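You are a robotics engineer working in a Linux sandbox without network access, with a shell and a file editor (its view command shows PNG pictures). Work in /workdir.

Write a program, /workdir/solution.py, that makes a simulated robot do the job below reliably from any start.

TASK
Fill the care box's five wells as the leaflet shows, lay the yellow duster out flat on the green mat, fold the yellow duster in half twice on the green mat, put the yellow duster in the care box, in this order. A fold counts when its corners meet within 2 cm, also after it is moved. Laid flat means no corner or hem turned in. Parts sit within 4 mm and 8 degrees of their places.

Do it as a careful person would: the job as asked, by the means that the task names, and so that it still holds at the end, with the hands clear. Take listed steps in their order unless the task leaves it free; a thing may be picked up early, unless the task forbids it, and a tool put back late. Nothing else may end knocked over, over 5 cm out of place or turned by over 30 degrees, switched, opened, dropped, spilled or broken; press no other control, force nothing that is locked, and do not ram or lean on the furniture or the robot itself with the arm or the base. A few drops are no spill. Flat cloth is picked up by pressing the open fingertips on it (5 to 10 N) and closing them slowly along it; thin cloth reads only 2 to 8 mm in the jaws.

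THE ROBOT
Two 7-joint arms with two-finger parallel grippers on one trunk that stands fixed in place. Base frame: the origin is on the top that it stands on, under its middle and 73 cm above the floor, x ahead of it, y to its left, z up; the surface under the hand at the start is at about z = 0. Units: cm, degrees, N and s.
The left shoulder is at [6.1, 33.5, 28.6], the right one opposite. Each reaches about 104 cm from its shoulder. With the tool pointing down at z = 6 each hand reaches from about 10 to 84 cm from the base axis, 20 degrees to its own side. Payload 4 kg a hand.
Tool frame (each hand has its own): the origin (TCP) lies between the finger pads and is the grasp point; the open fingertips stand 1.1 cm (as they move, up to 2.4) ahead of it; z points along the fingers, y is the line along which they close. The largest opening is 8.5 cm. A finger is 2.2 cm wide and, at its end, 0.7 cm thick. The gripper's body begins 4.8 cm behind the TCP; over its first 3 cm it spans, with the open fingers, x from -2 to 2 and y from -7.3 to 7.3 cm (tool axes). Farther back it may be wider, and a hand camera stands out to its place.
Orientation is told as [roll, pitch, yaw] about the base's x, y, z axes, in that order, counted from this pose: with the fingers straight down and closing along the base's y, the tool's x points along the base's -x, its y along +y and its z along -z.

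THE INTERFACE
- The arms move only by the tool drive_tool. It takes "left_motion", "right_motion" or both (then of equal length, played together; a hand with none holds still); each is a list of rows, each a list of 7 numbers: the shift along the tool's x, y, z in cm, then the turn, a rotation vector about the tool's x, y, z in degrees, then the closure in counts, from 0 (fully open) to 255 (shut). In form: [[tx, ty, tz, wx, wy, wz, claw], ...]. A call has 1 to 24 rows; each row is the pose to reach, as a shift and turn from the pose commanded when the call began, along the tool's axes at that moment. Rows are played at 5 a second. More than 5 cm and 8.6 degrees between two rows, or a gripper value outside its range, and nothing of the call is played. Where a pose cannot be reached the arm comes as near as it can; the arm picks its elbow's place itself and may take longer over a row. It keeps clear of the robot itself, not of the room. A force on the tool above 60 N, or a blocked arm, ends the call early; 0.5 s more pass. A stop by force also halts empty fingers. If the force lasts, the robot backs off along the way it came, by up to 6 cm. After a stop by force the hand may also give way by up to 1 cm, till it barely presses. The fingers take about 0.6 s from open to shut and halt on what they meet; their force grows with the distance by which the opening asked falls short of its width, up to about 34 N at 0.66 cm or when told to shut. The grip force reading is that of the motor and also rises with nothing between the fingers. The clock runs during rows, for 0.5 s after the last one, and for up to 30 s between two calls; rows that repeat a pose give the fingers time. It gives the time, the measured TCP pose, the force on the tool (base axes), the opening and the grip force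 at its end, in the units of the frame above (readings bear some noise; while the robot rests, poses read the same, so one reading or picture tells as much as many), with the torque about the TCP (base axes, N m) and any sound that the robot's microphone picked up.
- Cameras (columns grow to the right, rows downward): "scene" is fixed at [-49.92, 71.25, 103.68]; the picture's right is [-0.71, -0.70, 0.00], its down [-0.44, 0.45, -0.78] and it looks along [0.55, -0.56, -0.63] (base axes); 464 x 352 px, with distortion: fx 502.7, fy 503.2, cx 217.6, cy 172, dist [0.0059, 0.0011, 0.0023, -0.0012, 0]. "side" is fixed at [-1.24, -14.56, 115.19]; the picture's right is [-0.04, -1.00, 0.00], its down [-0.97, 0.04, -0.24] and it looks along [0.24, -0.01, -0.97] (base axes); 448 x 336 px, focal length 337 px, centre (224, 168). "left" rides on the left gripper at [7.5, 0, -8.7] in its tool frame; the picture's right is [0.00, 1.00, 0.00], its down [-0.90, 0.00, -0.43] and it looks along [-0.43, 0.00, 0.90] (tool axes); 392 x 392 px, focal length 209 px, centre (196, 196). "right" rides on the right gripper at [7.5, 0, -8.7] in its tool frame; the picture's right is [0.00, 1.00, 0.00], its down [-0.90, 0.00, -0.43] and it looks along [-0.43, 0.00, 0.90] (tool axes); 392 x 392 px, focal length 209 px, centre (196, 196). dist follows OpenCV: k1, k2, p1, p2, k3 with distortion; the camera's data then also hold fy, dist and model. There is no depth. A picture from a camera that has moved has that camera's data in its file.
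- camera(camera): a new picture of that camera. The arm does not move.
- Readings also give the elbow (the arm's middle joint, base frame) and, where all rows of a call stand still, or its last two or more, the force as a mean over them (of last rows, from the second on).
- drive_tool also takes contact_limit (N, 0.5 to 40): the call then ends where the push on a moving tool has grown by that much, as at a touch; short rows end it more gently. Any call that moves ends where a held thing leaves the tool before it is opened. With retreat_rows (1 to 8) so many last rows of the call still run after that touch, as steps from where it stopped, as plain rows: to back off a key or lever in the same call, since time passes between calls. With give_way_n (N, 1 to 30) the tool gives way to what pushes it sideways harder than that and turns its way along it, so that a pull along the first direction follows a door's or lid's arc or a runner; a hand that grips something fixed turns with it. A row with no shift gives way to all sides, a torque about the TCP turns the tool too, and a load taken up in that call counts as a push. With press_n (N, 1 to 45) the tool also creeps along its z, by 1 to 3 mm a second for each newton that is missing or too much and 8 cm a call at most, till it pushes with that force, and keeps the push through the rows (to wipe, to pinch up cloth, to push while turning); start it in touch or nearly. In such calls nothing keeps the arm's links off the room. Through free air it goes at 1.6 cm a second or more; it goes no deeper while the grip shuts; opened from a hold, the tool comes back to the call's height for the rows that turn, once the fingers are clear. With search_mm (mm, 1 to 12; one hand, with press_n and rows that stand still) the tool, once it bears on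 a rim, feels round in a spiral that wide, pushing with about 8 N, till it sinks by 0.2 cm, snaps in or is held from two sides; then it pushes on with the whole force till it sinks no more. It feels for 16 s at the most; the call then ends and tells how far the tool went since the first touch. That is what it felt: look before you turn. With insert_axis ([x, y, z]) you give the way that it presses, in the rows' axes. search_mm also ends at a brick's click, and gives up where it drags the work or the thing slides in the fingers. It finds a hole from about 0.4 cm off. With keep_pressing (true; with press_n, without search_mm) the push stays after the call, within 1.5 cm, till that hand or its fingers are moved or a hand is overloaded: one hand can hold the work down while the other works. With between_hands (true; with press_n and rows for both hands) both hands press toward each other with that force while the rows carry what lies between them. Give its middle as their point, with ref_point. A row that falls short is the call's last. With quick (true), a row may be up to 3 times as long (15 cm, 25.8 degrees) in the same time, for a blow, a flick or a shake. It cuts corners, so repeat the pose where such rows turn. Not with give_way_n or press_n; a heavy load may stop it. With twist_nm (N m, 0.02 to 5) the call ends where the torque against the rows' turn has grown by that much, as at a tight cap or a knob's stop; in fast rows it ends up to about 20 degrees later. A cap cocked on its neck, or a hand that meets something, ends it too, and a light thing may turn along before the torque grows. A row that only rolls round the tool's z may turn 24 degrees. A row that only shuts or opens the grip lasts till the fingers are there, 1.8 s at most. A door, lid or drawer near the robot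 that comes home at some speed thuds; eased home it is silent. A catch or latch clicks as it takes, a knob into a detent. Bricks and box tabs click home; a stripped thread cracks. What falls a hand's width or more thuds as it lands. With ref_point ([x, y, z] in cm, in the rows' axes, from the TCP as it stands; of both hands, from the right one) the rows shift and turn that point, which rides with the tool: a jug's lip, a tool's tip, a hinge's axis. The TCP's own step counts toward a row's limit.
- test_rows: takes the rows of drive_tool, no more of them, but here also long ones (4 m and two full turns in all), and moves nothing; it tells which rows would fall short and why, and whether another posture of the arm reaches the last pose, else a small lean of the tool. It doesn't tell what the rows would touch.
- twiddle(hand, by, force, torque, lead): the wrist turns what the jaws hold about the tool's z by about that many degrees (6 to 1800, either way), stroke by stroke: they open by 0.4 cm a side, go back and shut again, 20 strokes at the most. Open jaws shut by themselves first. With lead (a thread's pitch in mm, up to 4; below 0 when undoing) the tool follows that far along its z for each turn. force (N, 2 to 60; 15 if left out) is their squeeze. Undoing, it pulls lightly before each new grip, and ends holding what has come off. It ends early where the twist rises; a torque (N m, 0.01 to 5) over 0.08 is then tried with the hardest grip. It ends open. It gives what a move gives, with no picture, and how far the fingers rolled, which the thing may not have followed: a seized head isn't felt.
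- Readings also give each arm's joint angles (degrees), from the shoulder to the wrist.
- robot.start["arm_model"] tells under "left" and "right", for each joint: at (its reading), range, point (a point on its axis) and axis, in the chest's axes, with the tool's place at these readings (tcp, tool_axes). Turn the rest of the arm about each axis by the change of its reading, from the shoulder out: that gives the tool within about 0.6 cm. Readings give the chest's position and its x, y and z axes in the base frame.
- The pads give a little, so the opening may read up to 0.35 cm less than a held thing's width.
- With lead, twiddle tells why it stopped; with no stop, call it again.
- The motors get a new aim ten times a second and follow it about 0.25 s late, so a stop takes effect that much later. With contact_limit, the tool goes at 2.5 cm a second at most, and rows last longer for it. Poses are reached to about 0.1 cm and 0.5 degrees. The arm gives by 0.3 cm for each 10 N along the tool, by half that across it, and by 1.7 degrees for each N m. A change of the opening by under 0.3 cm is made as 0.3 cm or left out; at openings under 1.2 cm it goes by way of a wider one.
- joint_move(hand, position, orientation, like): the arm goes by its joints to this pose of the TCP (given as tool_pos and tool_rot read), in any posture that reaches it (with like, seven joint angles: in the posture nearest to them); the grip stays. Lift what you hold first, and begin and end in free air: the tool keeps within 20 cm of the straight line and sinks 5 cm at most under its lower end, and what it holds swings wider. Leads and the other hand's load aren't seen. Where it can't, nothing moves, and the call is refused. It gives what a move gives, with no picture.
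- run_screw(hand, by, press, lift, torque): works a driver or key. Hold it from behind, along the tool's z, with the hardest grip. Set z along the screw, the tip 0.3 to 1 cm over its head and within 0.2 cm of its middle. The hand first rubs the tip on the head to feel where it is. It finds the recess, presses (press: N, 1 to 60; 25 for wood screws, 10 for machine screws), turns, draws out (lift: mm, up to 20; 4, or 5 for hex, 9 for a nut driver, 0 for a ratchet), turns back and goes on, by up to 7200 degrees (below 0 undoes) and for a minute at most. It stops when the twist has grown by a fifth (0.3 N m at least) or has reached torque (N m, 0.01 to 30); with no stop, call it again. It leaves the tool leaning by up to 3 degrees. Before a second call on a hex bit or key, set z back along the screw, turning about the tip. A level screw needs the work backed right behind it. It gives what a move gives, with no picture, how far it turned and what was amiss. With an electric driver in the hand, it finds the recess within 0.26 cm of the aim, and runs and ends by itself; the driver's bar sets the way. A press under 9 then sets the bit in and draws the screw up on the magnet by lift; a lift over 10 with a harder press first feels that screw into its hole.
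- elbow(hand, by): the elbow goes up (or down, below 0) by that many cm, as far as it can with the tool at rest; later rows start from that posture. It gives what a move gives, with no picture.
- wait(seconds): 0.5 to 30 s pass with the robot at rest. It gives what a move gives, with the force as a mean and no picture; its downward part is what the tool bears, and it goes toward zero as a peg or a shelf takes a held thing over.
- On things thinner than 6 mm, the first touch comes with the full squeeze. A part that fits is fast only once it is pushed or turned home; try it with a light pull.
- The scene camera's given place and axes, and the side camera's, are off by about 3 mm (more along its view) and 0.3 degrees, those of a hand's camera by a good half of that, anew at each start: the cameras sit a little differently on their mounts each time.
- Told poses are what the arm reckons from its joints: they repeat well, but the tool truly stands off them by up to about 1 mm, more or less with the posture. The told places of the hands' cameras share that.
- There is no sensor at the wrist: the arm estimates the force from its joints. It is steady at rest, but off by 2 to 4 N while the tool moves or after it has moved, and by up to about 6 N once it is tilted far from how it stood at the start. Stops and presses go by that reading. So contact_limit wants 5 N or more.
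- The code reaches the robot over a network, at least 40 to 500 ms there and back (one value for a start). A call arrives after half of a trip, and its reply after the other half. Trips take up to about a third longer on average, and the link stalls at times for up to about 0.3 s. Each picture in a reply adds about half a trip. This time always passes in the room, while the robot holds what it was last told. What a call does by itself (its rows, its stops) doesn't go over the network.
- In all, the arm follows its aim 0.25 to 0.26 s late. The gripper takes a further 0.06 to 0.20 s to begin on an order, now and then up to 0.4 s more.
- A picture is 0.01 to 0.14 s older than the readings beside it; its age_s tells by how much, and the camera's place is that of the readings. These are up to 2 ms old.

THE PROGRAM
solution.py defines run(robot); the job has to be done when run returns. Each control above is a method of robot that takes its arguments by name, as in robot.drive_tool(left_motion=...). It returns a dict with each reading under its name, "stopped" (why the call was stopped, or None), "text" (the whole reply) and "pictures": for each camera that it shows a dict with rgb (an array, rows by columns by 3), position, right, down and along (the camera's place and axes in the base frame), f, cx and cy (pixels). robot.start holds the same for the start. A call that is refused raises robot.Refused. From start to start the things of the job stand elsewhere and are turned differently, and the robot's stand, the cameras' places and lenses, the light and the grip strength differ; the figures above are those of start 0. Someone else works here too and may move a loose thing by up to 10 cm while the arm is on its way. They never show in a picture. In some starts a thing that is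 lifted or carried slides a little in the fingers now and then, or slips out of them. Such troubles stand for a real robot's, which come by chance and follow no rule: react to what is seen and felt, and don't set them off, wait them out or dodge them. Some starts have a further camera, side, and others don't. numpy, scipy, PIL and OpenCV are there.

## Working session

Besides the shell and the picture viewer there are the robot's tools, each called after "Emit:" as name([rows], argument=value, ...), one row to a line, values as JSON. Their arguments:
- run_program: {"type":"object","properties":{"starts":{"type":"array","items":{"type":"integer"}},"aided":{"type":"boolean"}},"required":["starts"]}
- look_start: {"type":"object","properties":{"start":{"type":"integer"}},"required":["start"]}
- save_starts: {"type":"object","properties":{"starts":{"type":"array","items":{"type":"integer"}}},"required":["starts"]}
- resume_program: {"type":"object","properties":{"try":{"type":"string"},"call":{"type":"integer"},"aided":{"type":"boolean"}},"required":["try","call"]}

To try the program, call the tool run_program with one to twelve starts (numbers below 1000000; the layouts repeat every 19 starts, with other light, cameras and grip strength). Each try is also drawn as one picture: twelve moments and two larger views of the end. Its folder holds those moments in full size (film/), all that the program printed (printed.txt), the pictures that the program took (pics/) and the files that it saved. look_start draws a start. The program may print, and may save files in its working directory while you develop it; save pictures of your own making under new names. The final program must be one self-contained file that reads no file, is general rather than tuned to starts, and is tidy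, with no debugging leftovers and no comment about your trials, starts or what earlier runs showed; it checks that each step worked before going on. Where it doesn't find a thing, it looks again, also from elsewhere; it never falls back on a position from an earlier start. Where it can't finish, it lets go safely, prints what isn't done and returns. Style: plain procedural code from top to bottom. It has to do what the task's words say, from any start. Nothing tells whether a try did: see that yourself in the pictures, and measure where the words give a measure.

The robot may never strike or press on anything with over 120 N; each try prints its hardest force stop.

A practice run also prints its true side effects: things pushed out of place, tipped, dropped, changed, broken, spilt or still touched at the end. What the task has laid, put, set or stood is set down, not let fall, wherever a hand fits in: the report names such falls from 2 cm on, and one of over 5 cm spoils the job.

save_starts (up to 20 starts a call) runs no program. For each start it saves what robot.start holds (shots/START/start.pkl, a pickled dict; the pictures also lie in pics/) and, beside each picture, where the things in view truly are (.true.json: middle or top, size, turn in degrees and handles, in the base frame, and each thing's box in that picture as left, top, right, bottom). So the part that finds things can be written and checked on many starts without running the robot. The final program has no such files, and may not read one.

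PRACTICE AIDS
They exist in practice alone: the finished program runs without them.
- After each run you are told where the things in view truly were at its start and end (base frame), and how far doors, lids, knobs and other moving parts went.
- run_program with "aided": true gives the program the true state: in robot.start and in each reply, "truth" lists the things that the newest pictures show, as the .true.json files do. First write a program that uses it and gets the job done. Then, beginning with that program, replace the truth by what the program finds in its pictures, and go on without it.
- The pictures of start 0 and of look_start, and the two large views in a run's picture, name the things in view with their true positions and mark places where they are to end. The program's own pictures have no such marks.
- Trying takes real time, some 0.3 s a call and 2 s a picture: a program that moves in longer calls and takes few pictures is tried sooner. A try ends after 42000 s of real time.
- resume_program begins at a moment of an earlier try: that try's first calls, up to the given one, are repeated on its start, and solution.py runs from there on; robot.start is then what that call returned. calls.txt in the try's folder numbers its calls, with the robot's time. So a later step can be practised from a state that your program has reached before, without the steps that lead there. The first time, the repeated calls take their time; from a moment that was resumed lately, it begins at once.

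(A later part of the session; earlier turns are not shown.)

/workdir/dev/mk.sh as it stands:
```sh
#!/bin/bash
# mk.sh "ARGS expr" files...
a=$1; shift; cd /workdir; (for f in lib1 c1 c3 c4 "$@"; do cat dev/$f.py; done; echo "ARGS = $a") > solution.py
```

View /workdir/v/a.png

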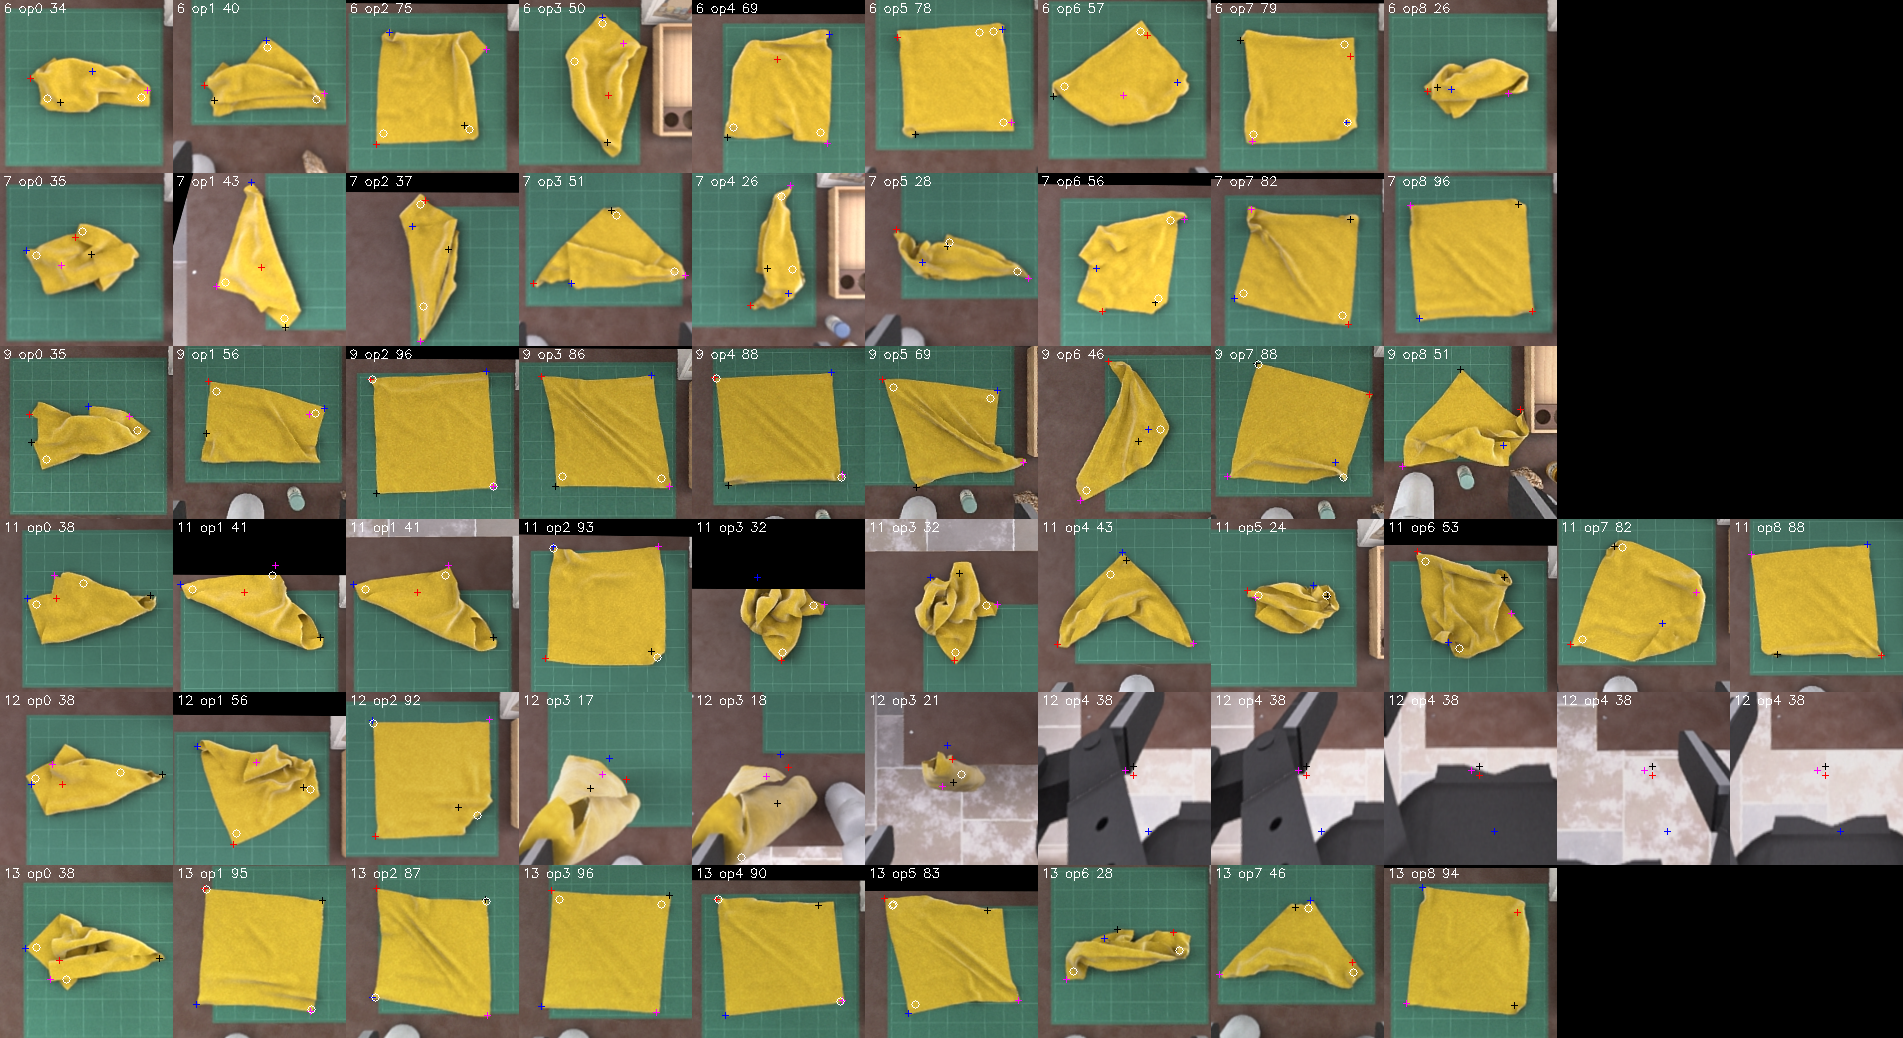

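```bash
cd /workdir && for n in 5 6 7; do echo == $n; grep -E "pinched|taut|TURN|DRAG|LAG|SHORT|REFUSED| op[0-9] " runs/024_start$n/log.txt | grep -v "the force" | sed 's/array//g; s/  */ /g; s/\["left joints.*"\(stopped\|the\)/\1/; s/duster \[\[.*\]\]//; s/|[ 0-9]*|[0-9]*\]//; s/ 0.3 \]/]/g; s/(\[[^)]*)//g' | cut -c1-150 | tr '\n' ';' | sed 's/ op[0-9][^;]*;/&\n/g'; done
```

```text
== 5
[ 26.6 DRAG [23.5 68.22] cost 2 14;[ 37.3 pinched [0.24] [0.24];[ 52.7 op0  4.9 0.34;
[ 58.9 TURN [44.35 53.55] [40.13 36.51] span 17.6 spin 17 to 180 cost 29 (90, 0) (83, 16);[ 78.9 pinched [0.19, 0.48] [0.19, 0.45];[ 93.5 pinched [0.35] [0.32];[106.7 pinched [0.35] [0.32];[113.7 taut 17.6 -> 21.2;[133.4 op1  3.6 0.57;
[133.4 TURN [46.22 28.54] [23.44 41.49] span 26.2 spin 120 to 180 cost 68 (-30, 0) (-60, -24);[150.9 pinched [0.16, 0.24] [0.16, 0.24];[160.4 taut 26.2 -> 29.0;[168.3 SHORT [('left', , ), ('right', , )] ["left joints allow a turn about the tool's z of: [310.0, -200.0]", "right joints allow a turn about the to;[169.3 SHORT [('left', , ), ('right', , )] ["left joints allow a turn about the tool's z of: [310.0, -200.0]", "right joints allow a turn about the to;[178.7 op2  3.3 0.8;
[184.5 TURN [51.56 47.57] [26.84 46.98] span 24.7 spin 89 to 180 cost 88 (1, 0) (61, 24);[192.0 REFUSED right [26.38 46.14 26. ] it found no way there; nothing moved;[192.0 DRAG [51.55 47.92] cost 3 47;[202.7 pinched [0.19] [0.19];[220.4 op3  3.8 0.34;
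[220.4 TURN [45.22 46.84] [42.02 26.17] span 20.9 spin 3 to 0 cost 5 (100, 0) (70, 0);[237.3 pinched [0.32, 0.19] [0.32, 0.19];[249.9 pinched [0.35] [0.32];[262.6 pinched [0.72] [0.72];[269.0 taut 20.9 -> 25.0;[285.8 op4  3.4 0.52;
[285.8 TURN [55. 46.68] [33.27 31.81] span 26.3 spin 56 to 180 cost 21 (65, 0) (-3, 8);[295.6 REFUSED right [32.94 31.82 26. ] it found no way there; nothing moved;[295.6 DRAG [36.48 27.96] cost 3 43;[311.0 pinched [0.32] [0.16];[327.7 op5  5.2 0.37;
[327.7 TURN [36.09 50.77] [34.28 22.3] span 28.5 spin 6 to 180 cost 6 (105, 0) (30, 0);[349.4 pinched [0.56, 0.4] [0.16, 0.24];[369.4 op6  3.5 0.49;
[369.4 TURN [26.56 49.08] [45.33 39.23] span 21.2 spin -62 to 0 cost 61 (108, -8) (-160, -32);[404.8 pinched [0.72, 0.19] [0.19, 0.19];[410.9 taut 21.2 -> 22.6;[429.1 op7  2.9 0.79;
[429.1 TURN [52.97 22.24] [26.41 23.52] span 26.6 spin 92 to 0 cost 15 (-2, 0) (-2, 0);[437.7 REFUSED right [26.41 23.52 26. ] it found no way there; nothing moved;[437.7 DRAG [26.39 23.17] cost 19 44;[447.9 pinched [0.19] [0.16];[465.8 op8  3.8 0.45;
== 6
[ 40.9 DRAG [25.35 46.21] cost 26 65;[ 51.7 pinched [0.23] [0.23];[ 69.4 op0  4.6 0.34;
[ 69.4 TURN [36.83 23.32] [37.16 -1.88] span 25.2 spin 1 to 180 cost 3 (-54, 0) (43, 0);[ 91.2 pinched [0.63, 0.26] [0.26, 0.26];[ 97.2 taut 25.2 -> 27.4;[114.9 op1  3.7 0.4;
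[114.9 TURN [39.5 14.12] [25.78 1.23] span 18.8 spin 49 to 0 cost 20 (9, 0) (49, 8);[135.9 pinched [0.0, 0.26] [0.0, 0.26];[144.9 pinched [0.2] [0.2];[153.7 taut 18.8 -> 20.9;[160.9 LAG right [53.33 2.83 3.57] [53.3 3.89 3.62] ["left joints allow a turn about the tool's z of: [300.0, -160.0]", "right joints allow a turn abo;[173.9 op2  3.3 0.75;
[173.9 TURN [28.82 25.18] [29.96 2.32] span 22.9 spin -3 to 180 cost 36 (-72, -8) (-87, 0);[187.0 LAG right [29.96 2.32 2.95] [29.89 3.33 3.05] ["left joints allow a turn about the tool's z of: [210.0, -290.0]", "right joints allow a turn ab;[197.8 pinched [0.23, 0.4] [0.23, 0.4];[203.4 SHORT [('left', , )] ["left joints allow a turn about the tool's z of: [130.0, -250.0]", 'stopped in row 5 (left hand): the held thing left the;[203.4 taut 22.9 -> 25.3;[221.9 op3  4.3 0.5;
[228.6 TURN [46.47 9.8] [56.7 2.36] span 12.7 spin -54 to 0 cost 52 (134, -16) (35, 0);[252.3 pinched [0.36, 0.33] [0.36, 0.33];[266.0 pinched [0.23] [0.23];[276.1 taut 12.7 -> 15.9;[295.1 op4  3.2 0.69;
[295.1 TURN [33.3 31.7 0.3] [31.85 8.63] span 23.1 spin 4 to 180 cost 7 (86, 0) (86, 0);[322.6 SHORT [('left', , ), ('right', , )] ["left joints allow a turn about the tool's z of: [340.0, -160.0]", "right joints allow a turn about the to;[322.6 pinched [0.0, 0.26] [0.0, 0.26];[336.2 pinched [0.4] [0.36];[343.2 taut 23.1 -> 25.8;[362.6 op5  3.2 0.78;
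[362.6 TURN [50.43 3.04] [26.18 0.46] span 24.4 spin 84 to 0 cost 16 (6, 0) (6, 0);[374.5 REFUSED right [26.18 0.46 26. ] it found no way there; nothing moved;[374.5 DRAG [50.27 6.9] cost 2 6;[391.0 pinched [0.43] [0.2];[410.4 op6  3.9 0.58;
[410.4 TURN [38.2 30.36] [52.79 9.99] span 25.1 spin -35 to 0 cost 12 (125, 0) (125, 0);[436.1 pinched [0.43, 0.23] [0.26, 0.23];[441.8 taut 25.1 -> 25.8;[459.9 op7  3.2 0.79;
[459.9 TURN [52.51 1.31] [31.83 0.5] span 20.7 spin 88 to 0 cost 16 (2, 0) (2, 0);[471.6 REFUSED right [31.83 0.5 26. ] it found no way there; nothing moved;[471.6 DRAG [28.59 25.67] cost 10 -41;[488.4 pinched [0.26] [0.26];[507.0 op8  5.5 0.26;
== 7
[ 32.6 DRAG [31. 47.86] cost 5 -87;[ 41.9 pinched [0.21] [0.21];[ 56.2 op0  4.2 0.35;
[ 56.2 TURN [41.16 26.27] [47.56 14.07] span 13.8 spin -27 to 0 cost 27 (98, -8) (16, 0);[ 74.3 pinched [0.27, 0.24] [0.24, 0.21];[ 77.5 SHORT [('left', , ), ('right', , )] ["left joints allow a turn about the tool's z of: [360.0, -150.0]", "right joints allow a turn about the to;[ 86.1 taut 13.8 -> 32.5;[102.1 op1  3.8 0.43;
[102.1 TURN [31.12 44.93] [21.45 29.26] span 18.4 spin 31 to 180 cost 13 (-44, 0) (4, 0);[120.9 pinched [0.33, 0.24] [0.24, 0.24];[129.3 SHORT [('left', , )] ["left joints allow a turn about the tool's z of: [180.0, -200.0]", 'stopped in row 19 (right hand): the held thing left t;[129.3 taut 18.4 -> 27.9;[144.1 op2  3.0 0.37;
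[144.1 TURN [60.83 31.6] [33.43 30.8] span 27.4 spin 92 to 180 cost 16 (-1, 0) (6, 0);[164.8 pinched [0.33, 0.36] [0.27, 0.33];[176.3 pinched [0.36] [0.36];[188.0 pinched [0.33] [0.33];[208.8 op3  2.7 0.51;
[208.8 TURN [42.65 9.96] [27.59 -5.49] span 21.6 spin 46 to 0 cost 10 (-21, 0) (65, 0);[227.3 pinched [0.15, 0.33] [0.12, 0.24];[229.0 SHORT [('left', , ), ('right', , )] ["left joints allow a turn about the tool's z of: [200.0, -150.0]", "right joints allow a turn about the to;[241.7 taut 21.6 -> 40.9;[260.2 op4  5.4 0.26;
[260.2 TURN [33.73 -1.42] [53.05 1.52] span 19.5 spin -97 to 180 cost 25 (-10, 0) (136, 0);[275.8 pinched [0.36, 0.36] [0.36, 0.33];[282.6 pinched [0.72] [0.63];[290.3 pinched [0.48] [0.48];[301.8 pinched [0.27] [0.27];[308.3 taut 19.5 -> 22.8;[323.2 op5  4.9 0.28;
[323.2 TURN [33.38 21.48] [25.72 3.27] span 19.8 spin 27 to 0 cost 13 (6, 0) (62, 0);[341.6 pinched [0.81, 0.63] [0.21, 0.24];[346.9 taut 19.8 -> 21.5;[362.6 op6  2.9 0.56;
[362.6 TURN [54.26 4.93] [33.56 8.15] span 20.9 spin 99 to 0 cost 17 (-9, 0) (-9, 0);[381.1 pinched [0.0, 0.12] [0.0, 0.09];[392.8 pinched [0.48] [0.48];[400.8 pinched [0.24] [0.24];[409.7 taut 20.9 -> 25.6;[426.7 op7  3.7 0.82;
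[426.7 TURN [33.94 29.34] [28.2 2.88] span 27.1 spin 12 to 180 cost 8 (78, 0) (78, 0);[447.5 pinched [0.12, 0.33] [0.09, 0.27];[459.8 pinched [0.27] [0.27];[479.0 op8  2.2 0.96;
```

```bash
cd /workdir; ls; wc -l s/*.py; cat mk.sh; cat s/motion.py
```

```text
__pycache__
dev
mk.sh
pics
runs
s
s_old
shots
solution.py
start0
v
  430 s/cloth.py
   29 s/debug.py
  176 s/models.py
  296 s/motion.py
  494 s/parts.py
  109 s/places.py
   83 s/vision.py
   88 s/x1.py
    7 s/x2.py
   18 s/x3.py
 1730 total
#!/bin/bash
cd /workdir; (cat s/motion.py s/debug.py; for f in "$@"; do cat s/$f.py; done) > solution.py
"""Fills the care box's wells, spreads the duster, folds it twice and puts it in the box."""
import cv2
import numpy as np
from scipy import ndimage, spatial
from scipy.spatial.transform import Rotation as Rot

UP = np.array([0.0, 0.0, 1.0])
HANDS = ('left', 'right')
SHOULDER = {'left': np.array([6.0, 33.0, 28.6]), 'right': np.array([6.0, -33.0, 28.6])}
UPPER_ARM, FOREARM, WRIST = 42.1, 31.4, 30.95
TIP = 2.35                                  # fingertips ahead of the TCP, jaws half shut or less
EYE = np.array([7.5, 0.0, -8.7])            # hand camera in the tool frame
ZERO_POSE = np.diag([-1.0, 1.0, -1.0])
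SHUT = 255

S = {}                                      # robot, newest readings, commanded poses, things found


class Failed(Exception):
    """A step could not be done."""


# ---------------------------------------------------------------- geometry

def unit(v):
    return np.asarray(v, float) / np.linalg.norm(v)


def wrap(angle):
    return (angle + 180) % 360 - 180


def heading(v):
    return float(np.degrees(np.arctan2(v[1], v[0])))


def way(angle):
    return np.array([np.cos(np.radians(angle)), np.sin(np.radians(angle)), 0.0])


def at(p, z):
    return np.array([p[0], p[1], z], float)


def dist(a, b):
    return float(np.hypot(a[0] - b[0], a[1] - b[1]))


def turn(axis, angle):
    return Rot.from_rotvec(unit(axis) * angle, degrees=True).as_matrix()


def downward(yaw, tilt=0):
    """Tool axes with the camera on the side yaw, the fingers tilted toward that side about their closing line."""
    c, s = np.cos(np.radians(tilt)), np.sin(np.radians(tilt))
    return np.stack([c * way(yaw) + s * UP, way(yaw - 90), s * way(yaw) - c * UP], axis=1)


def lean_and_yaw(R):
    axis = np.cross(-UP, R[:, 2])
    size = np.linalg.norm(axis)
    lean = axis / size * np.arctan2(size, -R[2, 2]) if size > 1e-9 else axis
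    return lean, heading(Rot.from_rotvec(-lean).apply(R[:, 0]))


def ring(centre, radius, z, count=16):
    a = np.linspace(0, 2 * np.pi, count, endpoint=False)
    return np.stack([centre[0] + radius * np.cos(a), centre[1] + radius * np.sin(a), np.full(count, float(z))], axis=1)


def frame(centre, yaw, length, width, z, step=1.0):
    """Points along the sides of a level rectangle, counterclockwise."""
    corners = [at(centre, z) + u * length / 2 * way(yaw) + v * width / 2 * way(yaw + 90)
               for u, v in ((1, 1), (-1, 1), (-1, -1), (1, -1), (1, 1))]
    return np.vstack([np.linspace(a, b, int(np.ceil(dist(a, b) / step)), endpoint=False)
                      for a, b in zip(corners, corners[1:])])


# ---------------------------------------------------------------- the arms

def posture(hand, p, R):
    """Elbow-up joint angles for a pose, and the distance from shoulder to wrist."""
    w = p - WRIST * R[:, 2] - SHOULDER[hand]
    span = np.linalg.norm(w)
    a, b, d = UPPER_ARM, FOREARM, np.clip(span, 12, UPPER_ARM + FOREARM - 0.01)
    q1 = np.arctan2(w[1], w[0])
    q2 = np.arccos(w[2] / span) - np.arccos((a * a + d * d - b * b) / (2 * a * d))
    q4 = np.pi - np.arccos((a * a + b * b - d * d) / (2 * a * b))
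    M = (turn(UP, np.degrees(q1)) @ turn([0, 1, 0], np.degrees(q2 + q4))).T @ R * [-1, -1, 1]
    q5, q6, q7 = np.arctan2(M[1, 2], M[0, 2]), np.arccos(np.clip(M[2, 2], -1, 1)), np.arctan2(M[2, 1], -M[2, 0])
    s = 1 if hand == 'left' else -1
    return np.degrees([-s * q1, q2, 0, q4, s * q5, q6, s * q7]), span


def slack(hand, p, R):
    """How far inside its comfortable range the arm is at a pose, in cm; below 0 when outside."""
    q, span = posture(hand, p, R)
    return min(span - 27.5, 70.5 - span, (105 - q[5]) / 3, (166 - abs(q[6])) / 8, (150 - abs(q[4])) / 8)


def reading(hand, name):
    return S['last'][hand + '_' + name]


def measured(hand):
    R = Rot.from_euler('xyz', reading(hand, 'tool_rot'), degrees=True).as_matrix() @ ZERO_POSE
    return np.array(reading(hand, 'tool_pos'), float), R


def claw(gap):
    return float(np.interp(gap, [0, 4.17, 5.24, 8.52], [229, 126.5, 100, 0]))


def begin(robot):
    S.update(robot=robot, last=robot.start, parts={}, seated=set(), held=[])
    if 'clock' not in robot.start: S['last'] = robot.wait(seconds=0.5)  #D
    S['aim'] = {hand: measured(hand) for hand in HANDS}
    S['claw'] = {hand: claw(reading(hand, 'finger_gap')) for hand in HANDS}


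def rows_for(hand, path):
    p0, R0 = S['aim'][hand]
    return [[*map(float, R0.T @ (p - p0)), *map(float, Rot.from_matrix(R0.T @ R).as_rotvec(degrees=True)), float(c)]
            for p, R, c in path]


def play(paths, **options):
    """Plays rows, given for each hand as (position, axes, closure). Returns whether all were reached."""
    count = max(len(path) for path in paths.values())
    for k in range(0, count, 24):
        part = {hand: (path + path[-1:] * (count - len(path)))[k:k + 24] for hand, path in paths.items()}
        reply = S['last'] = S['robot'].drive_tool(**{h + '_motion': rows_for(h, part[h]) for h in part}, **options)
        S['calls'] += 1  #D
        short = bool(reply['stopped']) or 'short' in reply['text']
        if short: log('SHORT', [(h, part[h][-1][0], measured(h)[0]) for h in part], said(reply))  #D
        for hand, path in part.items():
            p, R, S['claw'][hand] = path[-1]
            here, axes = measured(hand)
            if 'press_n' in options and not reply['stopped']:
                p, R = here + 0.03 * options['press_n'] * axes[:, 2], axes
            elif short:
                p, R = here, axes
            elif np.linalg.norm(here - p) > 1: log('LAG', hand, p, here, said(reply))  #D
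            S['aim'][hand] = (p, R)
        if short:
            return False
    return True


def move(ways, step=4.5, hold=0, **options):
    """Moves the hands together through waypoints (position, axes[, closure])."""
    count = max(len(w) for w in ways.values())
    points = {hand: [(*S['aim'][hand], S['claw'][hand])] for hand in ways}
    for hand, w in ways.items():
        for goal in w + w[-1:] * (count - len(w)):
            points[hand].append((goal[0], goal[1], goal[2] if len(goal) > 2 else points[hand][-1][2]))
    spins = {h: [Rot.from_matrix(a[1].T @ b[1]).as_rotvec() for a, b in zip(P, P[1:])] for h, P in points.items()}
    costs = [max(max(np.linalg.norm(P[i + 1][0] - P[i][0]) / step, np.degrees(np.linalg.norm(spins[h][i])) / 8, 1e-3)
                 for h, P in points.items()) for i in range(count)]
    ends = np.concatenate([[0], np.cumsum(costs)])
    paths = {hand: [] for hand in ways}
    for t in np.linspace(0, ends[-1], int(np.ceil(ends[-1])) + 1)[1:]:
        i = min(np.searchsorted(ends, t) - 1, count - 1)
        f = (t - ends[i]) / costs[i]
        for hand, P in points.items():
            R = P[i][1] @ Rot.from_rotvec(spins[hand][i] * f).as_matrix()
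            paths[hand].append((P[i][0] + f * (P[i + 1][0] - P[i][0]), R, P[i + 1][2]))
    return play({hand: path + path[-1:] * hold for hand, path in paths.items()}, **options)


def stay(hands, closures, rises=None, **options):
    """Works the jaws on the spot, or straight above it."""
    rises = [0] * len(closures) if rises is None else rises
    return play({h: [(S['aim'][h][0] + z * UP, S['aim'][h][1], c) for c, z in zip(closures, rises)] for h in hands},
                **options)


def settle(hand, pose, step=2.5):
    """Brings a hand to rest at a pose, as exactly as its readings tell."""
    for _ in range(3):
        move({hand: [pose]}, step=step, hold=2)
        S['aim'][hand] = measured(hand)
        if np.linalg.norm(S['aim'][hand][0] - pose[0]) < 0.06:
            break


def reachable(hand, poses):
    S['calls'] += 1  #D
    try:
        text = S['robot'].test_rows(**{hand + '_motion': rows_for(hand, [(*pose[:2], 0) for pose in poses])})['text']
    except S['robot'].Refused as e:
        log('TEST REFUSED', e)  #D
        return False
    if 'short' in text: log('TEST', text[:260])  #D
    return 'short' not in text


def route(hand, start, goal, bow=0, count=8):
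    """Waypoints on which the wrist swings round the shoulder and the last joint keeps off its stop, bowed sideways."""
    ends = []
    for p, R in (start, goal):
        w = p - WRIST * R[:, 2] - SHOULDER[hand]
        lean, yaw = lean_and_yaw(R)
        ends.append([np.hypot(w[0], w[1]), heading(w), p[2], wrap(yaw - heading(w)), *turn(UP, -heading(w)) @ lean])
    poses = []
    for k, (radius, bearing, z, yaw, *lean) in enumerate(np.linspace(*ends, count + 1)[1:], 1):
        R = turn(UP, bearing) @ Rot.from_rotvec(lean).as_matrix() @ downward(yaw)
        aside = bow * np.sin(np.pi * k / count) * way(heading(goal[0] - start[0]) + 90)
        poses.append((at(SHOULDER[hand] + radius * way(bearing) + WRIST * R[:, 2] + aside, z), R))
    return poses


def raised(pose, z):
    return at(pose[0], max(pose[0][2], z)), pose[1]


def repose(hand, pose):
    """Goes to a pose by the joints, ending elbow-up. Returns whether the arm did."""
    p, R = pose
    angles = Rot.from_matrix(R @ ZERO_POSE).as_euler('xyz', degrees=True)
    try:
        S['last'] = S['robot'].joint_move(hand=hand, position=p.tolist(), orientation=angles.tolist(),
                                          like=posture(hand, p, R)[0].tolist())
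    except S['robot'].Refused as e:
        log('REFUSED', hand, p, e)  #D
        return False
    S['calls'] += 1  #D
    S['last'] = S['robot'].wait(seconds=0.5)
    S['calls'] += 1  #D
    S['aim'][hand] = measured(hand)
    return np.linalg.norm(S['aim'][hand][0] - p) < 1.5


def askew(hand):
    """How far the joints have wandered from the elbow-up posture, in degrees."""
    return np.abs(posture(hand, *measured(hand))[0] - reading(hand, 'joint angles')).max()


def straighten(hand):
    """Brings an arm whose hand is in free air back to the elbow-up posture, if it has wandered far from it."""
    if askew(hand) > 60:
        show(hand, 'ASKEW')  #D
        repose(hand, S['aim'][hand])


def free_way(hand, goal, height=16):
    """Waypoints to a pose through free air, no lower than height on the way; None if the arm has no such way."""
    start = raised(S['aim'][hand], height)
    for bow in (0, 12, -12, 24, -24):
        path = route(hand, start, raised(goal, height), bow)
        if all(clearance(*pose, 8.5, leaflet()) > 0.5 for pose in path) and reachable(hand, [start] + path + [goal]):
            return [start] + path + [goal]
    return None


def travel(hand, goal, height=16):
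    """Takes an empty hand to a pose, opening it on the way. Returns whether it got there."""
    path = free_way(hand, goal, height)
    if path and move({hand: path[:1] + [(*pose, 0) for pose in path[1:]]}):
        return True
    move({hand: [raised(S['aim'][hand], 26)]})
    stay([hand], [0])
    return repose(hand, raised(goal, 26)) and move({hand: [goal]})


def park(hand):
    """Takes a hand out of the other one's way."""
    p, yaw = ([36, 52, 30], 25) if hand == 'left' else ([24, -70, 32], -60)
    pose = np.array(p, float), downward(yaw)
    if np.linalg.norm(S['aim'][hand][0] - p) > 3:
        travel(hand, pose)
    straighten(hand)


def other(hand):
    return HANDS[hand == 'left']


def eye_pose(hand, eye, yaw, tilt=0):
    """The pose that puts a hand's camera at eye, or as near below it as the arm reaches."""
    for drop in range(0, 30, 2):
        for more in (0, 6, 12, 18, 24):
            R = downward(yaw, tilt + more)
            z = eye[2] - drop
            p = at(eye, z) - way(yaw) * z * np.tan(np.radians(more)) - R @ EYE
            if slack(hand, p, R) >= 0:
                return p, R
    return None


def picture(hand, tag=None):
    reply = S['robot'].camera(camera=hand)
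    keep(reply, hand, tag)  #D
    return study(reply['pictures'][hand], measured(hand), reading(hand, 'finger_gap'))
```

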